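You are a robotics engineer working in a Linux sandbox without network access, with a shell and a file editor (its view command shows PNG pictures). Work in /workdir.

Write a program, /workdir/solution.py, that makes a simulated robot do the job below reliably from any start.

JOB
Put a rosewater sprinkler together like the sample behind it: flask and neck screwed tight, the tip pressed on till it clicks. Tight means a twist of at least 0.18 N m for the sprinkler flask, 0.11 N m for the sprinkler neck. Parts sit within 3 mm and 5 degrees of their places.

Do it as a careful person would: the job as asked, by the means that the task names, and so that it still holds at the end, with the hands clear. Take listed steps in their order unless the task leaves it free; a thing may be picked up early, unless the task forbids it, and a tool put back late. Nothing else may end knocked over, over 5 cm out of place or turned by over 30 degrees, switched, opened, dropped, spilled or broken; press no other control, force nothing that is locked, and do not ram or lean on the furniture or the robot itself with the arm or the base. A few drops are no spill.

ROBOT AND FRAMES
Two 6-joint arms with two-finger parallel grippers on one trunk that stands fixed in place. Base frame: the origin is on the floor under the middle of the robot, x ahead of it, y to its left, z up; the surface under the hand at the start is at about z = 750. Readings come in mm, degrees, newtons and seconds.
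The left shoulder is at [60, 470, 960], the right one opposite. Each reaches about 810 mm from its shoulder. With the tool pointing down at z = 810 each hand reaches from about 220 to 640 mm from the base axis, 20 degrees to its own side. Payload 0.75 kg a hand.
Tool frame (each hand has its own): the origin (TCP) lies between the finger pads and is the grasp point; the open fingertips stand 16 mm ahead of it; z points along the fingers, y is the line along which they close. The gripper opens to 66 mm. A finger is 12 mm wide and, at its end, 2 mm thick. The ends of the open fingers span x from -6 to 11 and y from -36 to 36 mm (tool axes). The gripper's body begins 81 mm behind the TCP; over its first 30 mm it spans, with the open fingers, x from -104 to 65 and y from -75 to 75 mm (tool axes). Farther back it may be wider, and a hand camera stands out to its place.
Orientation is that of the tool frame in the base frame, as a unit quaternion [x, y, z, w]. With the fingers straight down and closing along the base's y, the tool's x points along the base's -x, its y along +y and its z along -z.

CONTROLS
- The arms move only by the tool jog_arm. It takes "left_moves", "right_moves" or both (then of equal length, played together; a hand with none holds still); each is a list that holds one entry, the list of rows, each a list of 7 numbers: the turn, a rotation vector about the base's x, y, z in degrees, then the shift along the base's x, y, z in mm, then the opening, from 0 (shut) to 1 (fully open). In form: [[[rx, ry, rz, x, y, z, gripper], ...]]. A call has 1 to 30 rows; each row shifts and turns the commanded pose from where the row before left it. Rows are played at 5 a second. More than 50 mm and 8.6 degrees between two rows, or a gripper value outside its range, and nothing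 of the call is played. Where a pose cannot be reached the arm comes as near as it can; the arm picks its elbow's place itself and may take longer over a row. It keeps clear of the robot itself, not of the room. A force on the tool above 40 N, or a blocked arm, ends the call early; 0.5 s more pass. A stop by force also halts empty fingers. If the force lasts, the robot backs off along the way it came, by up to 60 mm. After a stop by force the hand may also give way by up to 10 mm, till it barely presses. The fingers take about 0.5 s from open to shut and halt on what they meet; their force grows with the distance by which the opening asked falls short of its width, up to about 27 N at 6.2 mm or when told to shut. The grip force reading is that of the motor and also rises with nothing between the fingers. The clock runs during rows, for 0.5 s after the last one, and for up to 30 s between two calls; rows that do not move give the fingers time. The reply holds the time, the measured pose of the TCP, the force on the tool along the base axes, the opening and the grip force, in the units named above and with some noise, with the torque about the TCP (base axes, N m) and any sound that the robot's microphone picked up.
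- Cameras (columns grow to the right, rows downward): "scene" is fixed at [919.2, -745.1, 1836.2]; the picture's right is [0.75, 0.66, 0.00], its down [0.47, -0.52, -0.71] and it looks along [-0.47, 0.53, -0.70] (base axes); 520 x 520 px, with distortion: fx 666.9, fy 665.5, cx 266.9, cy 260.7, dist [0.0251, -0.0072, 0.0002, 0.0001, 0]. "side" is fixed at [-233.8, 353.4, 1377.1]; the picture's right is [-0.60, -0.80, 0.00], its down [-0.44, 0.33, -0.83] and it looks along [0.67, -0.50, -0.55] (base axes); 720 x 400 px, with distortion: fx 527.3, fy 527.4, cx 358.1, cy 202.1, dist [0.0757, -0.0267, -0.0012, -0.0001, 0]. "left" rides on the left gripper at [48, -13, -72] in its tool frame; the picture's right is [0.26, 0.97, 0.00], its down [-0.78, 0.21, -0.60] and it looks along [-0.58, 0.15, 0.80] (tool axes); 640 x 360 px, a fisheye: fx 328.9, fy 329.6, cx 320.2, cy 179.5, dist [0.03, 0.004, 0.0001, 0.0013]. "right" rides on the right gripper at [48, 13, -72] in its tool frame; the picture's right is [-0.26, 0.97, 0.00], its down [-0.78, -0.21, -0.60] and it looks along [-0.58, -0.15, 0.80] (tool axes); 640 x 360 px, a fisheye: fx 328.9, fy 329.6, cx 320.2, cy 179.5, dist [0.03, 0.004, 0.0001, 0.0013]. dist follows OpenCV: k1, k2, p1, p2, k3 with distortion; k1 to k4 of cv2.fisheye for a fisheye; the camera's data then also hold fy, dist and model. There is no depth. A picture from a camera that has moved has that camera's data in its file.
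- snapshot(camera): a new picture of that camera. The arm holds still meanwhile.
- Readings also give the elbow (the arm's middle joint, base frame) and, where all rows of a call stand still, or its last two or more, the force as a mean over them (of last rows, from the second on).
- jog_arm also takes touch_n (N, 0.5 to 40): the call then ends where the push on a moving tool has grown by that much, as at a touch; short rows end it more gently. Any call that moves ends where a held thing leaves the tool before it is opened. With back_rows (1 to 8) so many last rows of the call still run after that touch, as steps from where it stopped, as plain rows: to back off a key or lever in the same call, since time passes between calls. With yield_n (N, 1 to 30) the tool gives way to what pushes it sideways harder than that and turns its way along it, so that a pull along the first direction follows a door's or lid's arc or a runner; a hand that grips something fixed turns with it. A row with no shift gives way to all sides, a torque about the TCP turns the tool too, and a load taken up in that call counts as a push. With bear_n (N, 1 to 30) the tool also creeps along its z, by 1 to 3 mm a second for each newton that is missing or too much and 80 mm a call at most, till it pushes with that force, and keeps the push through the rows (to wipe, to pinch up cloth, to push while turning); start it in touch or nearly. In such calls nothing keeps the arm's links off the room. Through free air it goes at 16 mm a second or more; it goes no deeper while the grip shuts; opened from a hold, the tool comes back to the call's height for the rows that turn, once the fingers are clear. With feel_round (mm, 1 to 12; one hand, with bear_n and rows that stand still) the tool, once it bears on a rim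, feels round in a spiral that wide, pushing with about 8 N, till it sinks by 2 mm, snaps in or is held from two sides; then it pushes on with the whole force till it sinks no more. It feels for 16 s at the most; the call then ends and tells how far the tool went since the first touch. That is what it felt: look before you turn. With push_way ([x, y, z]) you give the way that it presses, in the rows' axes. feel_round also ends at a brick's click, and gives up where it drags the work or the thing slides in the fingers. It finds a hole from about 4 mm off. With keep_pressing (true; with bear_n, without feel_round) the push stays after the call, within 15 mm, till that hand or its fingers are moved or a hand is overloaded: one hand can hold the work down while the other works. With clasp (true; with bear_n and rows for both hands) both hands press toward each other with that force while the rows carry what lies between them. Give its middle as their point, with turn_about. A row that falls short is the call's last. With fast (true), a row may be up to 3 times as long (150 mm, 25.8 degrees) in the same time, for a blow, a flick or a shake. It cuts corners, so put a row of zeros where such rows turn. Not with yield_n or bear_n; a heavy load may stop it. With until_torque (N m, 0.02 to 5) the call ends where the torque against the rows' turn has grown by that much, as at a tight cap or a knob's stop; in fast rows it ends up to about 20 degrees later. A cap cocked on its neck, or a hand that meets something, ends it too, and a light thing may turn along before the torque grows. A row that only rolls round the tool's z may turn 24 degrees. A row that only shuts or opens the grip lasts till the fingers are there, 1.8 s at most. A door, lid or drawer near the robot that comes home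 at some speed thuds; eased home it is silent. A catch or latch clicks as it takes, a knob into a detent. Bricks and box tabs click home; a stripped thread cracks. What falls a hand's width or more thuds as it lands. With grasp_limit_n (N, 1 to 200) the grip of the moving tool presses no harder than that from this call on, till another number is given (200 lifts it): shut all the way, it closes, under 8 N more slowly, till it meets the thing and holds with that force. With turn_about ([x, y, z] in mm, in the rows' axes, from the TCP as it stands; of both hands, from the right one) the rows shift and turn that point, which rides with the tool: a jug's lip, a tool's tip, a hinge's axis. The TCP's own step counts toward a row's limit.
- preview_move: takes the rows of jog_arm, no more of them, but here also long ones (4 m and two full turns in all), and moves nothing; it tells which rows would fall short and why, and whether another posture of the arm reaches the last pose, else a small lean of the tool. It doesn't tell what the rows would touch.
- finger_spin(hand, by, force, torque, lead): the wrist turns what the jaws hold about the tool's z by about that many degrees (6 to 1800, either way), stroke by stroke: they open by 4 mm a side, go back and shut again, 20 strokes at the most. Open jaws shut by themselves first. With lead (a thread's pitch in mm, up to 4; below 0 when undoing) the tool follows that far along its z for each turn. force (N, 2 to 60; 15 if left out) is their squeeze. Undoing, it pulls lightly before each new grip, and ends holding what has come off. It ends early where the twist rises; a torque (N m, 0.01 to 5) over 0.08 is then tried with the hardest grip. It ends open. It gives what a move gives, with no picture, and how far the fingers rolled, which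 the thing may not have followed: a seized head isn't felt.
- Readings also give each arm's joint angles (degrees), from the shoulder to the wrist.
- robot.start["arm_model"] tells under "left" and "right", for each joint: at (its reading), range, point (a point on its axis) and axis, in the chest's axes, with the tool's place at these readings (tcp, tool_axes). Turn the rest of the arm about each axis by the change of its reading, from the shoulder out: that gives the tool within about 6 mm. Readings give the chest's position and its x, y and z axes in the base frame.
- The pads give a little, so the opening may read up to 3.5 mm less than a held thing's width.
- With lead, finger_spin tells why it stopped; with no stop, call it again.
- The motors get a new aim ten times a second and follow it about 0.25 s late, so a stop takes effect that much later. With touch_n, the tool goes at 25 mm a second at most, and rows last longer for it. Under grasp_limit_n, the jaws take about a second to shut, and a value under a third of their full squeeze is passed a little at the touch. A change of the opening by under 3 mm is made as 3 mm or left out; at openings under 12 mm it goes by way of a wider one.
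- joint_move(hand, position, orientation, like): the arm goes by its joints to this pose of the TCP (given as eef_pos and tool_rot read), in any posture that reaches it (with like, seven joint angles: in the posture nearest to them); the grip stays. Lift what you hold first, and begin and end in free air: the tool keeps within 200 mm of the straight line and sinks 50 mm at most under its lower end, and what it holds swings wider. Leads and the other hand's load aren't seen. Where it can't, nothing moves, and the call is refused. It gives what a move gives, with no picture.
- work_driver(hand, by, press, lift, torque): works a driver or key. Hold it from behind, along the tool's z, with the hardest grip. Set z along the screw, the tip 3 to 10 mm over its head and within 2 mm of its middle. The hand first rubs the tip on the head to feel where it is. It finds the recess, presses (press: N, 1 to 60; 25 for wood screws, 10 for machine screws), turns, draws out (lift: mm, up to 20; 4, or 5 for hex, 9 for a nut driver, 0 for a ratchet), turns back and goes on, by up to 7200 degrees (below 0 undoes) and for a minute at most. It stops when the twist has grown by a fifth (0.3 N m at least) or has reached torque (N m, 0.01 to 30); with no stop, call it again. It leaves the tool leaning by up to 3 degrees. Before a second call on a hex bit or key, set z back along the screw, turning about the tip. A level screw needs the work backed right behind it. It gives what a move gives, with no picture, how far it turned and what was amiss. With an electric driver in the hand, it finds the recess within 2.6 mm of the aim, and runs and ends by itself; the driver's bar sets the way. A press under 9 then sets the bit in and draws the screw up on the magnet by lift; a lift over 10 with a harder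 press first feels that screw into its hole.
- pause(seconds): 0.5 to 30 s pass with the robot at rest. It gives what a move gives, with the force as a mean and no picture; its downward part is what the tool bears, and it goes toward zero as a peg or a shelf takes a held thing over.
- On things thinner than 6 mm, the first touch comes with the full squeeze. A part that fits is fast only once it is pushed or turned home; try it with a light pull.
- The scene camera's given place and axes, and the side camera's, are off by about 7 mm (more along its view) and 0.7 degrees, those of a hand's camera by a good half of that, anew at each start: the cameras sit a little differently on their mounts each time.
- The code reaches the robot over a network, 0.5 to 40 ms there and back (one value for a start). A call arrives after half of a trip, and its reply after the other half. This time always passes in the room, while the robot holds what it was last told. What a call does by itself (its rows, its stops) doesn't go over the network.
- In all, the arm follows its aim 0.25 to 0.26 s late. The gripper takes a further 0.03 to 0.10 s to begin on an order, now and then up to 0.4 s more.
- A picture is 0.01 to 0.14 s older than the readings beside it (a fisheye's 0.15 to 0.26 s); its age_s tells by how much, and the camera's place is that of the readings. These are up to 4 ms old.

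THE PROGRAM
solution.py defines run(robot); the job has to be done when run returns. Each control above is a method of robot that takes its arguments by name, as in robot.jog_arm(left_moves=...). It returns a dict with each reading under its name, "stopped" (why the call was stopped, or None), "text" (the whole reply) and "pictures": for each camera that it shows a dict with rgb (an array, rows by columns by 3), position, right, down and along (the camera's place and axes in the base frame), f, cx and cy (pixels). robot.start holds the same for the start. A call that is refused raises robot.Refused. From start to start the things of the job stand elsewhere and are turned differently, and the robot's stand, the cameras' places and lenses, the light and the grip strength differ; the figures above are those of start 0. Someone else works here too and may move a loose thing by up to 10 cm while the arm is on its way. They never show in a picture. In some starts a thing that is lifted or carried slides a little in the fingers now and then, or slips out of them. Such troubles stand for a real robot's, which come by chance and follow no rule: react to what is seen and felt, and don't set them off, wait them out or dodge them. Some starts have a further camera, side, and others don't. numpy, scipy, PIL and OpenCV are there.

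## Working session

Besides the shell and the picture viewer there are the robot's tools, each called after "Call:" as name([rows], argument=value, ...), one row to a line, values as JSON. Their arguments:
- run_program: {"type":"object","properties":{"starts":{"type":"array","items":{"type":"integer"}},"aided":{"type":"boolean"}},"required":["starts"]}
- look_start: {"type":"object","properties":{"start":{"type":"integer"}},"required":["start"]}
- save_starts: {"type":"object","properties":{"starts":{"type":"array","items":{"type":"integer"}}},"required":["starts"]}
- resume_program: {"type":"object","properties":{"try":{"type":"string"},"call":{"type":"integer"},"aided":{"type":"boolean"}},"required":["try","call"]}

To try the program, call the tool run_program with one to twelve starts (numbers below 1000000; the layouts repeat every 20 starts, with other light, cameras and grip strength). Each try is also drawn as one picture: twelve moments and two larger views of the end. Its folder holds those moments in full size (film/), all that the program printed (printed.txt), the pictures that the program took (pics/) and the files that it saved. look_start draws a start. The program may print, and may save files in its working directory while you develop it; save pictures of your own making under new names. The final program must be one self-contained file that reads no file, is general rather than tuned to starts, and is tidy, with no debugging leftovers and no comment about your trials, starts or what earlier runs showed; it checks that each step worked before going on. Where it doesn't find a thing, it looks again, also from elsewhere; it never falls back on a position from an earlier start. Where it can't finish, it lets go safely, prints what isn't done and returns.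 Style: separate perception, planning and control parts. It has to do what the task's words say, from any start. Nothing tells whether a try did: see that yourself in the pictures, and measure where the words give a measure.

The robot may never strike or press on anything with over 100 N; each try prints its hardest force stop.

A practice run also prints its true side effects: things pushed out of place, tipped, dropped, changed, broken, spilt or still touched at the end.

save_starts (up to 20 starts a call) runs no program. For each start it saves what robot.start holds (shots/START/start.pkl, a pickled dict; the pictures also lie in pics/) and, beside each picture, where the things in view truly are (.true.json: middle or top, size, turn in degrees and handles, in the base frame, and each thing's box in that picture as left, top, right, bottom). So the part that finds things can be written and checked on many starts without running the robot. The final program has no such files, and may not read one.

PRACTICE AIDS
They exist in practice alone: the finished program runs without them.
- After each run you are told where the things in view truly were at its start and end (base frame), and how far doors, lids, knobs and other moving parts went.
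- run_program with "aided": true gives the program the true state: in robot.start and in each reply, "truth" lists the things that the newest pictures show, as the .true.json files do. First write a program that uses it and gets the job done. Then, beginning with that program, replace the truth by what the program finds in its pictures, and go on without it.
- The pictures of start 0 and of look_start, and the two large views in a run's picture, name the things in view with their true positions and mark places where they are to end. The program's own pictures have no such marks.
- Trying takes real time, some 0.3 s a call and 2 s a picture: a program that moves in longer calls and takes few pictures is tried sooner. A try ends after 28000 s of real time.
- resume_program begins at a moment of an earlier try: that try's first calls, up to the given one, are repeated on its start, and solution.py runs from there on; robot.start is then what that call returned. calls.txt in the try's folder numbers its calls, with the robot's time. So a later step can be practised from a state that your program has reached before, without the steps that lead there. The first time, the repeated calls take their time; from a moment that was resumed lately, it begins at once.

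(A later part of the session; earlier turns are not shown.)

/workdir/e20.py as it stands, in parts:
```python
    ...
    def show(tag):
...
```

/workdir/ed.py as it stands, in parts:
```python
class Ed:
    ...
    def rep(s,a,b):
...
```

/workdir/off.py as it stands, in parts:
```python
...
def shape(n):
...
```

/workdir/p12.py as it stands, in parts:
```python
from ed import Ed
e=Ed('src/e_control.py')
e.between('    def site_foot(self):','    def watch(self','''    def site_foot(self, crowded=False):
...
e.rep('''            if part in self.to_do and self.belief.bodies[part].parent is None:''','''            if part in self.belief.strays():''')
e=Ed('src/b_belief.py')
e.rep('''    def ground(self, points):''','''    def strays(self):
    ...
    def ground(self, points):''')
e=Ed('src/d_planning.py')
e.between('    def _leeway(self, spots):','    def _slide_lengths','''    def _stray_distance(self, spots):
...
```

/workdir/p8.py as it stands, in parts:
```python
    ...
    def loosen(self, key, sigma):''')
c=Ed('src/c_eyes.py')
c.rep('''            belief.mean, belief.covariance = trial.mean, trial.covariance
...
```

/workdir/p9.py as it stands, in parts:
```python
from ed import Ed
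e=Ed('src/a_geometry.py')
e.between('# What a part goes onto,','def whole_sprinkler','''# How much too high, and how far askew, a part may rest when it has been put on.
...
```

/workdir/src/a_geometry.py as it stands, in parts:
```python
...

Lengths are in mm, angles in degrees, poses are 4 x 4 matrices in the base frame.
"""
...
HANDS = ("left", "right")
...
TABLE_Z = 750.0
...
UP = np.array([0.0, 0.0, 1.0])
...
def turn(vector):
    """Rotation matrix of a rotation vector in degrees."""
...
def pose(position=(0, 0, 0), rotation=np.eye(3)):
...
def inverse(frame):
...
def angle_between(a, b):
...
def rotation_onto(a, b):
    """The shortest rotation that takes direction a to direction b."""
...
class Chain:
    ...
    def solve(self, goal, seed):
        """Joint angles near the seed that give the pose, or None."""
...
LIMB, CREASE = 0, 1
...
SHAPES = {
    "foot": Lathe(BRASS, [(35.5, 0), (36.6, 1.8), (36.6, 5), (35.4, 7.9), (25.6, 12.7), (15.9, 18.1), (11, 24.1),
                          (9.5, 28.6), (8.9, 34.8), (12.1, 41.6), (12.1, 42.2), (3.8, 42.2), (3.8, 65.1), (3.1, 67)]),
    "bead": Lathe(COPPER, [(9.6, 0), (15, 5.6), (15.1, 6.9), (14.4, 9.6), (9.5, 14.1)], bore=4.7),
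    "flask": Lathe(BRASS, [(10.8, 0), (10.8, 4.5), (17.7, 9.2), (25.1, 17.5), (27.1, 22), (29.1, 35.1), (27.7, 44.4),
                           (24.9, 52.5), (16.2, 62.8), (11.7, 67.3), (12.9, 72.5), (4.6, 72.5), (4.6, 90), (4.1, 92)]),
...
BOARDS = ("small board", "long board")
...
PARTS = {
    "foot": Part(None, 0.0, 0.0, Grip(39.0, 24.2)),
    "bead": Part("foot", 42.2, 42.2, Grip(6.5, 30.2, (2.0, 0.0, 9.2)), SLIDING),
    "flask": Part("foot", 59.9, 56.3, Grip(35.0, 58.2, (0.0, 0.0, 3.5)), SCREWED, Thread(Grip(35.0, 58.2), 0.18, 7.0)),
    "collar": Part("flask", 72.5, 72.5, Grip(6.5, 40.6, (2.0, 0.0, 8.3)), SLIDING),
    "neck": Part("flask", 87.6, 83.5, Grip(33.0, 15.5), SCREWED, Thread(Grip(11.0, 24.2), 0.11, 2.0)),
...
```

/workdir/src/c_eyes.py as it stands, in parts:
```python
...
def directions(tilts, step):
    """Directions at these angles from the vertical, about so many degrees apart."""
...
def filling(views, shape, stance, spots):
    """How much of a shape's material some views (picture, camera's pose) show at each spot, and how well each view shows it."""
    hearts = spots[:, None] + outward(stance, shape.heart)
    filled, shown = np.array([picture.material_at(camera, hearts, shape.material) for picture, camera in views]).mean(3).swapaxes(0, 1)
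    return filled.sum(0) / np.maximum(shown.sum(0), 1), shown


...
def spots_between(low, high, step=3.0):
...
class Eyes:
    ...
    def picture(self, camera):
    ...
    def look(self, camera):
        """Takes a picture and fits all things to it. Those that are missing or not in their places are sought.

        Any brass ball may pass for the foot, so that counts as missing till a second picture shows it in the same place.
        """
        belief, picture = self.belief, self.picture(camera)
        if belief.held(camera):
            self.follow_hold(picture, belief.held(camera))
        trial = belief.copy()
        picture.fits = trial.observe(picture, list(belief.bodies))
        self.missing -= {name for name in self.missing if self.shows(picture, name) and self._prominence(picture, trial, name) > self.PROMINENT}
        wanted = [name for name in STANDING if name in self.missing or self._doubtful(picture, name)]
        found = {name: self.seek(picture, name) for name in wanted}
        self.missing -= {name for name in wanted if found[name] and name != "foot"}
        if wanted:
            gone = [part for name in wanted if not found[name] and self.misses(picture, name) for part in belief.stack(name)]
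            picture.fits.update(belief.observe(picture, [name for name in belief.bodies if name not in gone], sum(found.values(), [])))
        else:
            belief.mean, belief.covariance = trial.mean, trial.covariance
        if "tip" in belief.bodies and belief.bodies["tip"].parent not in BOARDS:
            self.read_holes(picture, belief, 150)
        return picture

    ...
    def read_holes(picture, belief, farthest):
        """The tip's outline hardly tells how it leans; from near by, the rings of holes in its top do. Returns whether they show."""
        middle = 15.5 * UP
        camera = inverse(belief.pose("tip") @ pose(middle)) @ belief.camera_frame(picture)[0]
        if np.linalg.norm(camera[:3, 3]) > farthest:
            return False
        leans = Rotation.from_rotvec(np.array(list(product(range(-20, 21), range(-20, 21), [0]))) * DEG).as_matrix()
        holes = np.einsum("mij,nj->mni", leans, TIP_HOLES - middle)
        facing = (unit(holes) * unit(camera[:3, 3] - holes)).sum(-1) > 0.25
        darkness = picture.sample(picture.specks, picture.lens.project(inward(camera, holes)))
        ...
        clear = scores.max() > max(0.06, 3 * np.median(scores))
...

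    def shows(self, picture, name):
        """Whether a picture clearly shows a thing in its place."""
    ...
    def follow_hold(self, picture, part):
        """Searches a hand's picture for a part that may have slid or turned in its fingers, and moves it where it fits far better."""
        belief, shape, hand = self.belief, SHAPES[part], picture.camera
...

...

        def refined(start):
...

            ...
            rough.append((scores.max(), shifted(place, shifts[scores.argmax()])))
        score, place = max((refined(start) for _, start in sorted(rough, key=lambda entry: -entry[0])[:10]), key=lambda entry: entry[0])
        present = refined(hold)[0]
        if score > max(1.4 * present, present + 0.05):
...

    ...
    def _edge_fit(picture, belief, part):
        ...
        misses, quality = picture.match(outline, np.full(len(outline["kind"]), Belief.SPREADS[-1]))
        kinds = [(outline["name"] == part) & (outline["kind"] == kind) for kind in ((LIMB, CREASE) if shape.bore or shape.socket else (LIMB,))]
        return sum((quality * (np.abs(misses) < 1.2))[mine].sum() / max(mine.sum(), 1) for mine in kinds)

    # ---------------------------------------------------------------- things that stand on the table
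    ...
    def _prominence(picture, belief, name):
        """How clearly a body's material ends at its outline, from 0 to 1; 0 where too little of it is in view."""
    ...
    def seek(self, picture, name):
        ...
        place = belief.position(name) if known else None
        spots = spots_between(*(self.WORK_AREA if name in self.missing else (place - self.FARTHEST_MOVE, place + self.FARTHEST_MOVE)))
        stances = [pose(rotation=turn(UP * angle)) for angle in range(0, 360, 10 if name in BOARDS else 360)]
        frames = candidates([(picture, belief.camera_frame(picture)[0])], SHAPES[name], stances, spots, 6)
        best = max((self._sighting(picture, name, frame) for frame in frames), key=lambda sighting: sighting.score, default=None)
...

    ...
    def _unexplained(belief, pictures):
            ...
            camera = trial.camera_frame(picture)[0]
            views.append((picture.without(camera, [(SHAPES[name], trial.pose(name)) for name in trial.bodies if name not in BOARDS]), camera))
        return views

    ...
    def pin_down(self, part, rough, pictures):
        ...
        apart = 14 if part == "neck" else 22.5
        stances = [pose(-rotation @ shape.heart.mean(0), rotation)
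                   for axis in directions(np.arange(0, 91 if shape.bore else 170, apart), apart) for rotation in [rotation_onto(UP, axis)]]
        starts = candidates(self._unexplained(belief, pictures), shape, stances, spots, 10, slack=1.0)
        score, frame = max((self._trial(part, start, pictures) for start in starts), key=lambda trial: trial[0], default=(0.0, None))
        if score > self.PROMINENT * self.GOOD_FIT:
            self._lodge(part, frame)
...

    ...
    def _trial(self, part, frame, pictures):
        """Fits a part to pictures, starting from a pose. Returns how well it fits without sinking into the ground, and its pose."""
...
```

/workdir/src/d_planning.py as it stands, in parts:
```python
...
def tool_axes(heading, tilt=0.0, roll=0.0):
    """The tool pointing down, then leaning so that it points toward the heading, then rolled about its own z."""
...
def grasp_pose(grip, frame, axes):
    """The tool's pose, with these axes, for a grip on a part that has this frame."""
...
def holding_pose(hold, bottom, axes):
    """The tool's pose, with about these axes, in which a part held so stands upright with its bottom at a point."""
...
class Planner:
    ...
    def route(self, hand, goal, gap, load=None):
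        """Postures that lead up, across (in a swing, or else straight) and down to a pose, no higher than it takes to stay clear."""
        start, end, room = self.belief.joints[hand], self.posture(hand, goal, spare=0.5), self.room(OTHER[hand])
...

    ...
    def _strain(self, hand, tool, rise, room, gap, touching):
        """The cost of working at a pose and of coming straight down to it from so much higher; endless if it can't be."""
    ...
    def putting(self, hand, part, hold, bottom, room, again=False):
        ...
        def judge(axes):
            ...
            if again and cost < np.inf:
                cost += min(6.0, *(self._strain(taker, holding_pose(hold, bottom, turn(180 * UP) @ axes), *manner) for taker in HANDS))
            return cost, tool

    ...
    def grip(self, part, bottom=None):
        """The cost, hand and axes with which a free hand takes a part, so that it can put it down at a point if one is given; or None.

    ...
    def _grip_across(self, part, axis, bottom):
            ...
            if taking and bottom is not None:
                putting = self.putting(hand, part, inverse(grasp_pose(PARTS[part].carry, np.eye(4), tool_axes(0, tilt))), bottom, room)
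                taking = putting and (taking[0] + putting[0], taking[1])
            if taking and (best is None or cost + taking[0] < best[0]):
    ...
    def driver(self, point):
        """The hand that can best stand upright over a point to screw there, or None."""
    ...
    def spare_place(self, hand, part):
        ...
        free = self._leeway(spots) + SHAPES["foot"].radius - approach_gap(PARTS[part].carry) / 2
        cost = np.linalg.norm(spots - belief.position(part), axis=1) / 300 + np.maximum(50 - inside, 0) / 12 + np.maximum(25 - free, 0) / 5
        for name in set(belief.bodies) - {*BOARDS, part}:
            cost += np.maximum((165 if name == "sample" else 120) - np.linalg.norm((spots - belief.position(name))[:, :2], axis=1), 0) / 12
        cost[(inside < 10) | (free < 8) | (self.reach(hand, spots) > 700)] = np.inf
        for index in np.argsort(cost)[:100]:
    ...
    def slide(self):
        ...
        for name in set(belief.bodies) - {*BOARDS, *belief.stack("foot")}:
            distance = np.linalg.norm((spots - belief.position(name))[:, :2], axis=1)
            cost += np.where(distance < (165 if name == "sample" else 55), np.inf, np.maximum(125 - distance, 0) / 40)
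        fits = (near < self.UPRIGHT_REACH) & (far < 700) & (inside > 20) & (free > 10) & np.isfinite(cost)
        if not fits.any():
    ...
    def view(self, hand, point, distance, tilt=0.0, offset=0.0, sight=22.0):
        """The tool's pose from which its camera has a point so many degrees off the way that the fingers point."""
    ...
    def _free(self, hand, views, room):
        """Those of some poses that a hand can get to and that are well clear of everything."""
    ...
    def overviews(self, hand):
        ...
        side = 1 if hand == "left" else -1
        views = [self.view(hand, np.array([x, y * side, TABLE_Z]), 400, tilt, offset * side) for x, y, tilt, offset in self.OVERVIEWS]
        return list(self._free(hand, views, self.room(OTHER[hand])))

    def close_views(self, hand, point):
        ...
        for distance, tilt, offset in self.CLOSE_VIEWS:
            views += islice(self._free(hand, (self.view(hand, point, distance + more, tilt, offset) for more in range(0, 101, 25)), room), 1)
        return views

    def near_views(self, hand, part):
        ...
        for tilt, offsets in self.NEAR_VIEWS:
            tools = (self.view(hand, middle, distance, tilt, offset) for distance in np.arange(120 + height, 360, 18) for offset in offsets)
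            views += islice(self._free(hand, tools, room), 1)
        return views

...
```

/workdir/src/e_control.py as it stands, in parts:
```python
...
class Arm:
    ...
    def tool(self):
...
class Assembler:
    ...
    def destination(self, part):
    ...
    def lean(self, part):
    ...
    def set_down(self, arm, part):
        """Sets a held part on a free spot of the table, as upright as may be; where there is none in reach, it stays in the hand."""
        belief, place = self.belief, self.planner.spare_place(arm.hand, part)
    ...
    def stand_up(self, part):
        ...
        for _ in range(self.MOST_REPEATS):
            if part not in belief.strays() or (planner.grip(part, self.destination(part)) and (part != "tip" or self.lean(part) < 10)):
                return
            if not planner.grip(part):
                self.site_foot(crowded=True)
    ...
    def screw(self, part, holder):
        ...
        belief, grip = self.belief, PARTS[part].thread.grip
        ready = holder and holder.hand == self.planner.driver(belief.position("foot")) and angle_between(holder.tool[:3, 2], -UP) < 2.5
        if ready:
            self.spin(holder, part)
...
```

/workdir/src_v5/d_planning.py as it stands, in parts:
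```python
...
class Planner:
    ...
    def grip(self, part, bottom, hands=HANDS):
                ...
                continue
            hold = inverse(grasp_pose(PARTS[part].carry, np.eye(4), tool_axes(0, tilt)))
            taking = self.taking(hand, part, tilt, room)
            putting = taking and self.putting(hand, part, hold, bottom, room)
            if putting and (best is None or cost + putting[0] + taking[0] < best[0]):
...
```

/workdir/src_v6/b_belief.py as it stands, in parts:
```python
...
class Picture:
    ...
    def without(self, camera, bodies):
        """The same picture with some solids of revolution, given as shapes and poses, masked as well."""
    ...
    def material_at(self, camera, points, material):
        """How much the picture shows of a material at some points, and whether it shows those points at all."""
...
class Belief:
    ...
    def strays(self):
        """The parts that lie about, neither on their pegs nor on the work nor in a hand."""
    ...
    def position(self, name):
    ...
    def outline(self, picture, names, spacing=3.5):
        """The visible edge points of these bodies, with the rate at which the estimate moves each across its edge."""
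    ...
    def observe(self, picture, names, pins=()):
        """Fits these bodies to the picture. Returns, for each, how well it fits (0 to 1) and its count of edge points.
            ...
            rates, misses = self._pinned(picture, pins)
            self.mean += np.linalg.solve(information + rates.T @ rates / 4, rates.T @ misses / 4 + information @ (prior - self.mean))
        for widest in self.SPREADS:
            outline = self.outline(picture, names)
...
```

```bash
cd /workdir && cp -r src src_v7 && python - <<'EOF'
from ed import Ed
e=Ed('src/a_geometry.py')
e.rep('''Lengths are in mm, angles in degrees''','''Perception (Picture, Belief, Eyes) fits the things' outlines to the hands' pictures, and so also learns how far the soft
arms truly lie from their readings. Planning (Room, Planner) chooses places, grips, views and ways. Control (Arm,
Assembler) carries out the steps, checks each one and starts afresh from a new survey when one has not worked.

Lengths are in mm, angles in degrees''')
e=Ed('src/b_belief.py')
e.rep('''            self.mean += np.linalg.solve(information + rates.T @ rates / 4, rates.T @ misses / 4 + information @ (prior - self.mean))
''','''            pull = rates.T @ misses / 4 + information @ (prior - self.mean)
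            self.mean += np.linalg.solve(information + rates.T @ rates / 4, pull)
''')
e=Ed('src/c_eyes.py')
e.rep('''    filled, shown = np.array([picture.material_at(camera, hearts, shape.material) for picture, camera in views]).mean(3).swapaxes(0, 1)
''','''    samples = np.array([picture.material_at(camera, hearts, shape.material) for picture, camera in views])
    filled, shown = samples.mean(3).swapaxes(0, 1)
''')
e.rep('''        self.missing -= {name for name in self.missing if self.shows(picture, name) and self._prominence(picture, trial, name) > self.PROMINENT}
''','''        self.missing -= {name for name in self.missing
                         if self.shows(picture, name) and self._prominence(picture, trial, name) > self.PROMINENT}
''')
e.rep('''            picture.fits.update(belief.observe(picture, [name for name in belief.bodies if name not in gone], sum(found.values(), [])))
''','''            present = [name for name in belief.bodies if name not in gone]
            picture.fits.update(belief.observe(picture, present, sum(found.values(), [])))
''')
e.rep('''"""The tip's outline hardly tells how it leans; from near by, the rings of holes in its top do. Returns whether they show."""''',
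      '''"""The tip's outline hardly tells how it leans; from near by, its rings of holes do. Returns whether they show."""''')
e.rep('''"""Searches a hand's picture for a part that may have slid or turned in its fingers, and moves it where it fits far better."""''',
      '''"""A part may slide or turn in the fingers: this moves it to where it fits its hand's picture far better."""''')
e.rep('''        score, place = max((refined(start) for _, start in sorted(rough, key=lambda entry: -entry[0])[:10]), key=lambda entry: entry[0])
''','''        rough.sort(key=lambda entry: -entry[0])
        score, place = max((refined(start) for _, start in rough[:10]), key=lambda entry: entry[0])
''')
e.rep('''        kinds = [(outline["name"] == part) & (outline["kind"] == kind) for kind in ((LIMB, CREASE) if shape.bore or shape.socket else (LIMB,))]
''','''        kinds = [(outline["name"] == part) & (outline["kind"] == kind)
                 for kind in ((LIMB, CREASE) if shape.bore or shape.socket else (LIMB,))]
''')
e.rep('''        spots = spots_between(*(self.WORK_AREA if name in self.missing else (place - self.FARTHEST_MOVE, place + self.FARTHEST_MOVE)))
''','''        bounds = self.WORK_AREA if name in self.missing else (place - self.FARTHEST_MOVE, place + self.FARTHEST_MOVE)
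''')
e.rep('''SHAPES[name], stances, spots, 6)''','''SHAPES[name], stances, spots_between(*bounds), 6)''')
e.rep('''            views.append((picture.without(camera, [(SHAPES[name], trial.pose(name)) for name in trial.bodies if name not in BOARDS]), camera))
''','''            known = [(SHAPES[name], trial.pose(name)) for name in trial.bodies if name not in BOARDS]
            views.append((picture.without(camera, known), camera))
''')
e.rep('''        stances = [pose(-rotation @ shape.heart.mean(0), rotation)
                   for axis in directions(np.arange(0, 91 if shape.bore else 170, apart), apart) for rotation in [rotation_onto(UP, axis)]]
''','''        rotations = [rotation_onto(UP, axis) for axis in directions(np.arange(0, 91 if shape.bore else 170, apart), apart)]
        stances = [pose(-rotation @ shape.heart.mean(0), rotation) for rotation in rotations]
''')
e.rep('''        score, frame = max((self._trial(part, start, pictures) for start in starts), key=lambda trial: trial[0], default=(0.0, None))
''','''        trials = [self._trial(part, start, pictures) for start in starts]
        score, frame = max(trials, key=lambda trial: trial[0], default=(0.0, None))
''')
e=Ed('src/d_planning.py')
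e.rep('''"""Postures that lead up, across (in a swing, or else straight) and down to a pose, no higher than it takes to stay clear."""''',
      '''"""Postures that lead up, across (in a swing, or else straight) and down to a pose, just high enough to stay clear."""''')
e.rep('''                cost += min(6.0, *(self._strain(taker, holding_pose(hold, bottom, turn(180 * UP) @ axes), *manner) for taker in HANDS))
''','''                opposite = holding_pose(hold, bottom, turn(180 * UP) @ axes)
                cost += min(6.0, *(self._strain(taker, opposite, *manner) for taker in HANDS))
''')
e.rep('''"""The cost, hand and axes with which a free hand takes a part, so that it can put it down at a point if one is given; or None.''',
      '''"""Cost, hand and axes of the best way to take a part and, if a point is given, to put it down there; or None.''')
e.rep('''                putting = self.putting(hand, part, inverse(grasp_pose(PARTS[part].carry, np.eye(4), tool_axes(0, tilt))), bottom, room)
''','''                hold = inverse(grasp_pose(PARTS[part].carry, np.eye(4), tool_axes(0, tilt)))
                putting = self.putting(hand, part, hold, bottom, room)
''')
e.rep('''        cost = np.linalg.norm(spots - belief.position(part), axis=1) / 300 + np.maximum(50 - inside, 0) / 12 + np.maximum(25 - free, 0) / 5
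''','''        cost = (np.linalg.norm(spots - belief.position(part), axis=1) / 300
                + np.maximum(50 - inside, 0) / 12 + np.maximum(25 - free, 0) / 5)
''')
e.rep('''            cost += np.maximum((165 if name == "sample" else 120) - np.linalg.norm((spots - belief.position(name))[:, :2], axis=1), 0) / 12
''','''            distance = np.linalg.norm((spots - belief.position(name))[:, :2], axis=1)
            cost += np.maximum((165 if name == "sample" else 120) - distance, 0) / 12
''')
e.rep('''        views = [self.view(hand, np.array([x, y * side, TABLE_Z]), 400, tilt, offset * side) for x, y, tilt, offset in self.OVERVIEWS]
''','''        views = [self.view(hand, np.array([x, y * side, TABLE_Z]), 400, tilt, offset * side)
                 for x, y, tilt, offset in self.OVERVIEWS]
''')
e.rep('''            views += islice(self._free(hand, (self.view(hand, point, distance + more, tilt, offset) for more in range(0, 101, 25)), room), 1)
''','''            tools = (self.view(hand, point, distance + more, tilt, offset) for more in range(0, 101, 25))
            views += islice(self._free(hand, tools, room), 1)
''')
e.rep('''            tools = (self.view(hand, middle, distance, tilt, offset) for distance in np.arange(120 + height, 360, 18) for offset in offsets)
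''','''            tools = (self.view(hand, middle, distance, tilt, offset)
                     for distance in np.arange(120 + height, 360, 18) for offset in offsets)
''')
e=Ed('src/e_control.py')
e.rep('''"""Sets a held part on a free spot of the table, as upright as may be; where there is none in reach, it stays in the hand."""''',
      '''"""Sets a held part on a free spot of the table, as upright as may be; with none in reach, it stays in the hand."""''')
e.rep('''            if part not in belief.strays() or (planner.grip(part, self.destination(part)) and (part != "tip" or self.lean(part) < 10)):
                return
''','''            if part not in belief.strays():
                return
            if (part != "tip" or self.lean(part) < 10) and planner.grip(part, self.destination(part)):
                return
''')
e.rep('''        ready = holder and holder.hand == self.planner.driver(belief.position("foot")) and angle_between(holder.tool[:3, 2], -UP) < 2.5
''','''        ready = (holder and holder.hand == self.planner.driver(belief.position("foot"))
                 and angle_between(holder.tool[:3, 2], -UP) < 2.5)
''')
EOF
export OMP_NUM_THREADS=1; python mkfinal.py; cp solution.py final_v4.py; awk 'length>132' solution.py | wc -l; python t49.py 58 59; timeout 200 python t45.py flask 1 | head -4 | cut -c1-150; ls runs | grep '^060'; timeout 200 python t43.py n 060_start3 | tail -4 | cut -c1-200
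```

```text
0
58 ['-', 'f', 'f', '']  {'smal': 5, 'long': 6, 'samp': 8, 'foot': 7} 5s
59 ['-', 'f', 'f', '']  {'smal': 8, 'long': 7, 'samp': 10, 'foot': 8} 7s
0 93 [453.  98.] DONE 11.2 0s
1 108 [268.  20.] DONE 9.4 1s
2 93 [300. 206.] DONE 6.3 1s
3 108 [521.  37.] l h120 r5.8>77 (413,-31) r2.6 | DONE 4.8 4s
060_start11
060_start15
060_start17
060_start19
060_start3
060_start5
060_start6
060_start8
060 3 1 tip T 76 158 5s 157>158 0.307 |   0>  1 0.048 | 135>136 0.032 |  45> 42 0.024 |  45> 44 0.018 |  67> 71 0.015
060 3 3 tip T 76  66 4s  67> 66 0.054 |  67> 64 0.033 | 135>136 0.033 |  45> 43 0.025 |  90> 89 0.023 |  22> 21 0.021
060 3 4 tip T  0   0 12s   0>  0 0.520 | 157>159 0.269 | 157>154 0.253 | 157>160 0.253 | 157>158 0.245 |  45> 33 0.245Traceback (most recent call last):
  File "/workdir/t45.py", line 31, in <module>
    print(s,'%d'%l0,(spot-0)[:2].round(),' | '.join(out),'%.0fs'%(time.time()-t),flush=True)
    ~~~~~^^^^^^^^^^^^^^^^^^^^^^^^^^^^^^^^^^^^^^^^^^^^^^^^^^^^^^^^^^^^^^^^^^^^^^^^^^^^^^^^^^^
BrokenPipeError: [Errno 32] Broken pipe
Exception ignored on flushing sys.stdout:
BrokenPipeError: [Errno 32] Broken pipe
```

Call:
run_program(starts=[70,71,72,73,74,75,76,77,78,79])

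```text
start 70: the program ran to its end; ended at 1458 s after 732 calls; force stops 6, the hardest at 61 N; side effects: none; picture: runs/066_start70/film.png
truly, at the start (base frame, mm): sprinkler foot middle [452.0, 0.0, 783.0], turned 108.0 degrees; copper bead middle [398.0, -214.0, 777.0], turned 104.0 degrees; green petal collar middle [387.0, 123.0, 775.0], turned 106.0 degrees; sprinkler flask middle [362.0, 209.0, 808.0], turned 106.0 degrees; sprinkler neck middle [413.0, -272.0, 811.0], turned 104.0 degrees; pierced sprinkler tip middle [383.0, -156.0, 776.0], turned 104.0 degrees; small peg board middle [375.0, 166.0, 764.0], turned -74.0 degrees; sample sprinkler middle [539.0, 208.0, 879.0], turned 57.0 degrees; long peg board middle [398.0, -214.0, 764.0], turned -76.0 degrees; water jug middle [400.0, -450.0, 855.0], turned -70.0 degrees; sample sign middle [608.0, -13.0, 769.0], turned -78.0 degrees
truly, at the end (base frame, mm): sprinkler foot middle [336.0, -44.0, 783.0], turned 87.0 degrees; copper bead middle [336.0, -45.0, 799.0], turned -152.0 degrees; green petal collar middle [336.0, -43.0, 883.0], turned 63.0 degrees; sprinkler flask middle [336.0, -44.0, 852.0], turned 169.0 degrees; sprinkler neck middle [336.0, -44.0, 938.0], turned 52.0 degrees; pierced sprinkler tip middle [336.0, -44.0, 993.0], turned 117.0 degrees; water jug middle [400.0, -450.0, 855.0], turned -70.0 degrees; long peg board middle [398.0, -214.0, 764.0], turned -76.0 degrees; small peg board middle [375.0, 165.0, 764.0], turned -74.0 degrees; sample sprinkler middle [539.0, 208.0, 879.0], turned 57.0 degrees
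Setback: the left arm was stopped: stopped in row 6 (left hand): the held thing left the tool; the commanded pose is now the measured one.
Setback: the left arm was stopped: stopped in row 26 (left hand): the force on the tool passed its limit at 40 N (the readings are from after the stop); the commanded pose is now the measured one.
Setback: the left arm was stopped: stopped in row 6 (left hand): the force on the tool passed its limit at 40 N (the readings are from after the stop); the commanded pose is now the measured one.
Setback: the left arm was stopped: stopped in row 3 (left hand): the force on the tool passed its limit at 44 N (the readings are from after the stop); the commanded pose is now the measured one.
Setback: the left arm was stopped: stopped in row 3 (left hand): the force on the tool passed its limit at 43 N (the readings are from after the stop); the commanded pose is now the measured one.
Setback: the left arm was stopped: stopped in row 3 (left hand): the force on the tool passed its limit at 45 N (the readings are from after the stop); the commanded pose is now the measured one.
Setback: the flask is not where it was.
Setback: the left arm was stopped: stopped in row 2 (left hand): the force on the tool passed its limit at 61 N (the readings are from after the stop); the commanded pose is now the measured one.
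The flask is screwed tight with about 0.29 N m.
The neck is screwed tight with about 0.19 N m.
The tip has clicked home.
The sprinkler is put together.

start 71: the program ran to its end; ended at 704 s after 270 calls; force stops 0; side effects: sp bulb on the floor; picture: runs/066_start71/film.png
truly, at the start (base frame, mm): sprinkler foot middle [465.0, 100.0, 783.0], turned 82.0 degrees; copper bead middle [422.0, -73.0, 777.0], turned 76.0 degrees; green petal collar middle [411.0, 231.0, 775.0], turned 99.0 degrees; sprinkler flask middle [397.0, 320.0, 808.0], turned 99.0 degrees; sprinkler neck middle [408.0, -131.0, 811.0], turned 76.0 degrees; pierced sprinkler tip middle [436.0, -14.0, 776.0], turned 76.0 degrees; long peg board middle [422.0, -73.0, 764.0], turned -104.0 degrees; small peg board middle [404.0, 276.0, 764.0], turned -81.0 degrees; water jug middle [450.0, -300.0, 855.0], turned -70.0 degrees; sample sign middle [526.0, 301.0, 769.0], turned -53.0 degrees; sample sprinkler middle [735.0, 232.0, 879.0], turned 127.0 degrees
truly, at the end (base frame, mm): sprinkler foot middle [365.0, 85.0, 783.0], turned 138.0 degrees; copper bead middle [365.0, 85.0, 799.0], turned -150.0 degrees; green petal collar middle [395.0, 269.0, 767.0], turned -52.0 degrees; sprinkler flask middle [-251.0, 964.0, 28.0], turned 105.0 degrees; sprinkler neck middle [408.0, -131.0, 811.0], turned 76.0 degrees; pierced sprinkler tip middle [436.0, -15.0, 776.0], turned 76.0 degrees; water jug middle [450.0, -300.0, 855.0], turned -70.0 degrees; small peg board middle [405.0, 275.0, 764.0], turned -81.0 degrees; sample sign middle [526.0, 301.0, 769.0], turned -53.0 degrees; long peg board middle [422.0, -73.0, 764.0], turned -104.0 degrees
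Setback: the left arm was stopped: stopped in row 11 (left hand): the held thing left the tool; the commanded pose is now the measured one.
Setback: the flask is not found.
Setback: the flask is not found.
Setback: the flask is not found.
Setback: the flask is not found.
Setback: the flask is not found.
Not done: the sprinkler lacks its flask, collar, neck, tip.

start 72: the program ran to its end; ended at 834 s after 546 calls; force stops 0; side effects: none; picture: runs/066_start72/film.png
truly, at the start (base frame, mm): sprinkler foot middle [447.0, 109.0, 783.0], turned 72.0 degrees; copper bead middle [399.0, -76.0, 777.0], turned 102.0 degrees; green petal collar middle [331.0, 132.0, 775.0], turned 93.0 degrees; sprinkler flask middle [326.0, 222.0, 808.0], turned 93.0 degrees; sprinkler neck middle [411.0, -135.0, 811.0], turned 102.0 degrees; pierced sprinkler tip middle [386.0, -18.0, 776.0], turned 102.0 degrees; long peg board middle [399.0, -76.0, 764.0], turned -78.0 degrees; small peg board middle [328.0, 177.0, 764.0], turned -87.0 degrees; water jug middle [400.0, -300.0, 855.0], turned -70.0 degrees; sample sign middle [472.0, 297.0, 769.0], turned -65.0 degrees; sample sprinkler middle [636.0, 330.0, 879.0], turned 123.0 degrees
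truly, at the end (base frame, mm): sprinkler foot middle [440.0, 114.0, 783.0], turned 30.0 degrees; copper bead middle [440.0, 114.0, 799.0], turned 76.0 degrees; green petal collar middle [440.0, 115.0, 883.0], turned 33.0 degrees; sprinkler flask middle [440.0, 114.0, 852.0], turned -29.0 degrees; sprinkler neck middle [440.0, 114.0, 938.0], turned 77.0 degrees; pierced sprinkler tip middle [440.0, 114.0, 993.0], turned 115.0 degrees; water jug middle [400.0, -300.0, 855.0], turned -70.0 degrees; small peg board middle [328.0, 177.0, 764.0], turned -87.0 degrees; sample sign middle [472.0, 297.0, 769.0], turned -65.0 degrees; long peg board middle [398.0, -78.0, 764.0], turned -78.0 degrees
The flask is screwed tight with about 0.28 N m.
The neck is screwed tight with about 0.15 N m.
The tip has clicked home.
The sprinkler is put together.

start 73: the program ran to its end; ended at 883 s after 540 calls; force stops 0; side effects: none; picture: runs/066_start73/film.png
truly, at the start (base frame, mm): sprinkler foot middle [365.0, 140.0, 783.0], turned 121.0 degrees; copper bead middle [398.0, -83.0, 777.0], turned 81.0 degrees; green petal collar middle [371.0, 277.0, 775.0], turned 111.0 degrees; sprinkler flask middle [339.0, 361.0, 808.0], turned 111.0 degrees; sprinkler neck middle [388.0, -143.0, 811.0], turned 81.0 degrees; pierced sprinkler tip middle [407.0, -24.0, 776.0], turned 81.0 degrees; long peg board middle [398.0, -83.0, 764.0], turned -99.0 degrees; small peg board middle [355.0, 319.0, 764.0], turned -69.0 degrees; sample sign middle [487.0, 206.0, 769.0], turned -72.0 degrees; sample sprinkler middle [592.0, 310.0, 879.0], turned 93.0 degrees; water jug middle [350.0, -300.0, 855.0], turned -70.0 degrees; white paper wrapper middle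 [671.0, 322.0, 751.0], its own corners [[675.0, 297.0, 750.0], [694.0, 333.0, 750.0], [667.0, 347.0, 750.0], [649.0, 312.0, 750.0]], 100% lying open; red and green broom middle [715.0, 29.0, 774.0], turned 16.0 degrees
truly, at the end (base frame, mm): sprinkler foot middle [314.0, 74.0, 783.0], turned 83.0 degrees; copper bead middle [314.0, 74.0, 799.0], turned -153.0 degrees; green petal collar middle [313.0, 74.0, 883.0], turned 102.0 degrees; sprinkler flask middle [314.0, 74.0, 852.0], turned 64.0 degrees; sprinkler neck middle [314.0, 74.0, 938.0], turned 110.0 degrees; pierced sprinkler tip middle [314.0, 74.0, 993.0], turned 94.0 degrees; water jug middle [350.0, -300.0, 855.0], turned -70.0 degrees; small peg board middle [355.0, 319.0, 764.0], turned -69.0 degrees; sample sign middle [487.0, 206.0, 769.0], turned -72.0 degrees; sample sprinkler middle [592.0, 310.0, 879.0], turned 93.0 degrees; long peg board middle [398.0, -83.0, 764.0], turned -99.0 degrees
The flask is screwed tight with about 0.27 N m.
The neck is screwed tight with about 0.20 N m.
The tip has clicked home.
The sprinkler is put together.

start 74: the program ran to its end; ended at 848 s after 553 calls; force stops 0; side effects: none; picture: runs/066_start74/film.png
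truly, at the start (base frame, mm): sprinkler foot middle [513.0, -66.0, 783.0], turned 109.0 degrees; copper bead middle [427.0, -237.0, 777.0], turned 97.0 degrees; green petal collar middle [430.0, 56.0, 775.0], turned 72.0 degrees; sprinkler flask middle [458.0, 142.0, 808.0], turned 72.0 degrees; sprinkler neck middle [434.0, -297.0, 811.0], turned 97.0 degrees; pierced sprinkler tip middle [420.0, -178.0, 776.0], turned 97.0 degrees; small peg board middle [444.0, 99.0, 764.0], turned -108.0 degrees; long peg board middle [427.0, -237.0, 764.0], turned -83.0 degrees; sample sign middle [599.0, 83.0, 769.0], turned -93.0 degrees; water jug middle [450.0, -500.0, 855.0], turned -70.0 degrees; sample sprinkler middle [680.0, 20.0, 879.0], turned 61.0 degrees
truly, at the end (base frame, mm): sprinkler foot middle [363.0, -61.0, 783.0], turned 143.0 degrees; copper bead middle [362.0, -61.0, 799.0], turned -160.0 degrees; green petal collar middle [363.0, -61.0, 883.0], turned 50.0 degrees; sprinkler flask middle [363.0, -61.0, 852.0], turned -10.0 degrees; sprinkler neck middle [363.0, -61.0, 938.0], turned 40.0 degrees; pierced sprinkler tip middle [363.0, -61.0, 993.0], turned 112.0 degrees; water jug middle [450.0, -500.0, 855.0], turned -70.0 degrees; long peg board middle [427.0, -237.0, 764.0], turned -83.0 degrees; small peg board middle [444.0, 99.0, 764.0], turned -108.0 degrees
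The flask is screwed tight with about 0.27 N m.
The neck is screwed tight with about 0.16 N m.
The tip has clicked home.
The sprinkler is put together.

start 75: the program ran to its end; ended at 934 s after 621 calls; force stops 0; side effects: none; picture: runs/066_start75/film.png
truly, at the start (base frame, mm): sprinkler foot middle [445.0, 125.0, 783.0], turned 104.0 degrees; copper bead middle [400.0, -35.0, 777.0], turned 109.0 degrees; green petal collar middle [371.0, 241.0, 775.0], turned 100.0 degrees; sprinkler flask middle [355.0, 330.0, 808.0], turned 100.0 degrees; sprinkler neck middle [420.0, -92.0, 811.0], turned 109.0 degrees; pierced sprinkler tip middle [381.0, 21.0, 776.0], turned 109.0 degrees; long peg board middle [400.0, -35.0, 764.0], turned -71.0 degrees; water jug middle [400.0, -300.0, 855.0], turned -70.0 degrees; sample sign middle [533.0, 271.0, 769.0], turned -72.0 degrees; small peg board middle [363.0, 286.0, 764.0], turned -80.0 degrees; sample sprinkler middle [630.0, 226.0, 879.0], turned 110.0 degrees; black oil bottle middle [614.0, 616.0, 772.0], turned 58.0 degrees; lid middle [571.0, 643.0, 772.0], turned 58.0 degrees; red and green broom middle [765.0, 29.0, 774.0], turned 16.0 degrees; white paper wrapper middle [721.0, 322.0, 751.0], its own corners [[725.0, 297.0, 750.0], [744.0, 332.0, 750.0], [717.0, 347.0, 750.0], [699.0, 311.0, 750.0]], 100% lying open
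truly, at the end (base frame, mm): sprinkler foot middle [315.0, 131.0, 783.0], turned 97.0 degrees; copper bead middle [314.0, 130.0, 799.0], turned 75.0 degrees; green petal collar middle [314.0, 131.0, 883.0], turned 51.0 degrees; sprinkler flask middle [315.0, 131.0, 852.0], turned 55.0 degrees; sprinkler neck middle [315.0, 131.0, 938.0], turned 65.0 degrees; pierced sprinkler tip middle [315.0, 131.0, 993.0], turned 110.0 degrees; water jug middle [400.0, -300.0, 855.0], turned -70.0 degrees; small peg board middle [363.0, 286.0, 764.0], turned -79.0 degrees; sample sign middle [533.0, 271.0, 769.0], turned -72.0 degrees; long peg board middle [399.0, -34.0, 764.0], turned -71.0 degrees
The flask is screwed tight with about 0.29 N m.
The neck is screwed tight with about 0.19 N m.
The tip has clicked home.
The sprinkler is put together.

start 76: the program ran to its end; ended at 819 s after 489 calls; force stops 0; side effects: none; picture: runs/066_start76/film.png
truly, at the start (base frame, mm): sprinkler foot middle [458.0, 61.0, 783.0], turned 88.0 degrees; copper bead middle [395.0, -84.0, 777.0], turned 88.0 degrees; green petal collar middle [448.0, 203.0, 775.0], turned 101.0 degrees; sprinkler flask middle [431.0, 291.0, 808.0], turned 101.0 degrees; sprinkler neck middle [393.0, -144.0, 811.0], turned 88.0 degrees; pierced sprinkler tip middle [397.0, -24.0, 776.0], turned 88.0 degrees; long peg board middle [395.0, -84.0, 764.0], turned -92.0 degrees; water jug middle [400.0, -350.0, 855.0], turned -70.0 degrees; small peg board middle [439.0, 247.0, 764.0], turned -79.0 degrees; sample sign middle [549.0, 86.0, 769.0], turned -102.0 degrees; sample sprinkler middle [619.0, 196.0, 879.0], turned 102.0 degrees
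truly, at the end (base frame, mm): sprinkler foot middle [315.0, 69.0, 783.0], turned 31.0 degrees; copper bead middle [314.0, 70.0, 799.0], turned -141.0 degrees; green petal collar middle [314.0, 69.0, 883.0], turned 112.0 degrees; sprinkler flask middle [315.0, 69.0, 852.0], turned 85.0 degrees; sprinkler neck middle [315.0, 69.0, 938.0], turned -132.0 degrees; pierced sprinkler tip middle [315.0, 69.0, 993.0], turned 100.0 degrees; water jug middle [400.0, -350.0, 855.0], turned -70.0 degrees; small peg board middle [439.0, 247.0, 764.0], turned -79.0 degrees; long peg board middle [396.0, -84.0, 764.0], turned -92.0 degrees
The flask is screwed tight with about 0.31 N m.
The neck is screwed tight with about 0.18 N m.
The tip has clicked home.
The sprinkler is put together.

start 77: the program ran to its end; ended at 848 s after 541 calls; force stops 0; side effects: none; picture: runs/066_start77/film.png
truly, at the start (base frame, mm): sprinkler foot middle [497.0, 49.0, 783.0], turned 70.0 degrees; copper bead middle [458.0, -159.0, 777.0], turned 66.0 degrees; green petal collar middle [369.0, 140.0, 775.0], turned 92.0 degrees; sprinkler flask middle [365.0, 230.0, 808.0], turned 92.0 degrees; sprinkler neck middle [433.0, -214.0, 811.0], turned 66.0 degrees; pierced sprinkler tip middle [483.0, -104.0, 776.0], turned 66.0 degrees; small peg board middle [367.0, 185.0, 764.0], turned -88.0 degrees; sample sprinkler middle [591.0, 266.0, 879.0], turned 57.0 degrees; long peg board middle [458.0, -159.0, 764.0], turned -114.0 degrees; water jug middle [450.0, -400.0, 855.0], turned -70.0 degrees; sample sign middle [691.0, 58.0, 769.0], turned -75.0 degrees; white paper wrapper middle [771.0, 222.0, 751.0], its own corners [[775.0, 197.0, 750.0], [794.0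, 232.0, 750.0], [767.0, 247.0, 750.0], [749.0, 211.0, 750.0]], 100% lying open
truly, at the end (base frame, mm): sprinkler foot middle [360.0, -53.0, 783.0], turned 42.0 degrees; copper bead middle [360.0, -53.0, 799.0], turned -151.0 degrees; green petal collar middle [360.0, -53.0, 883.0], turned 85.0 degrees; sprinkler flask middle [360.0, -53.0, 852.0], turned -2.0 degrees; sprinkler neck middle [360.0, -53.0, 938.0], turned 36.0 degrees; pierced sprinkler tip middle [360.0, -53.0, 993.0], turned 60.0 degrees; water jug middle [450.0, -400.0, 855.0], turned -70.0 degrees; small peg board middle [367.0, 186.0, 764.0], turned -88.0 degrees; long peg board middle [458.0, -159.0, 764.0], turned -114.0 degrees; sample sprinkler middle [591.0, 266.0, 879.0], turned 57.0 degrees
The flask is screwed tight with about 0.27 N m.
The neck is screwed tight with about 0.16 N m.
The tip has clicked home.
The sprinkler is put together.

start 78: the program ran to its end; ended at 832 s after 514 calls; force stops 0; side effects: none; picture: runs/066_start78/film.png
truly, at the start (base frame, mm): sprinkler foot middle [428.0, -50.0, 783.0], turned 82.0 degrees; copper bead middle [381.0, -225.0, 777.0], turned 109.0 degrees; green petal collar middle [417.0, 71.0, 775.0], turned 89.0 degrees; sprinkler flask middle [419.0, 161.0, 808.0], turned 89.0 degrees; sprinkler neck middle [401.0, -281.0, 811.0], turned 109.0 degrees; pierced sprinkler tip middle [362.0, -168.0, 776.0], turned 109.0 degrees; small peg board middle [418.0, 116.0, 764.0], turned -91.0 degrees; sample sign middle [550.0, 56.0, 769.0], turned -89.0 degrees; long peg board middle [381.0, -225.0, 764.0], turned -71.0 degrees; sample sprinkler middle [651.0, 107.0, 879.0], turned 62.0 degrees; water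 jug middle [400.0, -450.0, 855.0], turned -70.0 degrees
truly, at the end (base frame, mm): sprinkler foot middle [348.0, -41.0, 783.0], turned 45.0 degrees; copper bead middle [349.0, -41.0, 799.0], turned -157.0 degrees; green petal collar middle [349.0, -41.0, 883.0], turned 71.0 degrees; sprinkler flask middle [348.0, -41.0, 852.0], turned 5.0 degrees; sprinkler neck middle [348.0, -41.0, 938.0], turned 57.0 degrees; pierced sprinkler tip middle [348.0, -41.0, 993.0], turned 140.0 degrees; water jug middle [400.0, -450.0, 855.0], turned -70.0 degrees; long peg board middle [381.0, -224.0, 764.0], turned -71.0 degrees; small peg board middle [417.0, 116.0, 764.0], turned -91.0 degrees
The flask is screwed tight with about 0.27 N m.
The neck is screwed tight with about 0.20 N m.
The tip has clicked home.
The sprinkler is put together.

start 79: the program ran to its end; ended at 1028 s after 623 calls; force stops 0; side effects: none; picture: runs/066_start79/film.png
truly, at the start (base frame, mm): sprinkler foot middle [457.0, 54.0, 783.0], turned 103.0 degrees; copper bead middle [347.0, -123.0, 777.0], turned 77.0 degrees; green petal collar middle [440.0, 173.0, 775.0], turned 99.0 degrees; sprinkler flask middle [426.0, 262.0, 808.0], turned 99.0 degrees; sprinkler neck middle [334.0, -181.0, 811.0], turned 77.0 degrees; pierced sprinkler tip middle [361.0, -64.0, 776.0], turned 77.0 degrees; small peg board middle [433.0, 218.0, 764.0], turned -81.0 degrees; long peg board middle [347.0, -123.0, 764.0], turned -103.0 degrees; sample sign middle [549.0, 171.0, 769.0], turned -76.0 degrees; water jug middle [400.0, -350.0, 855.0], turned -70.0 degrees; sample sprinkler middle [604.0, 304.0, 879.0], turned 99.0 degrees
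truly, at the end (base frame, mm): sprinkler foot middle [332.0, 61.0, 783.0], turned 106.0 degrees; copper bead middle [332.0, 61.0, 799.0], turned -177.0 degrees; green petal collar middle [332.0, 62.0, 883.0], turned 101.0 degrees; sprinkler flask middle [332.0, 61.0, 852.0], turned 39.0 degrees; sprinkler neck middle [332.0, 61.0, 938.0], turned 123.0 degrees; pierced sprinkler tip middle [332.0, 61.0, 993.0], turned 101.0 degrees; water jug middle [400.0, -350.0, 855.0], turned -70.0 degrees; small peg board middle [433.0, 217.0, 764.0], turned -81.0 degrees; long peg board middle [348.0, -123.0, 764.0], turned -103.0 degrees; sample sprinkler middle [604.0, 304.0, 879.0], turned 99.0 degrees
Setback: the right arm was stopped: stopped in row 5 (right hand): the held thing left the tool; the commanded pose is now the measured one.
The flask is screwed tight with about 0.27 N m.
The neck is screwed tight with about 0.19 N m.
The tip has clicked home.
The sprinkler is put together.
```

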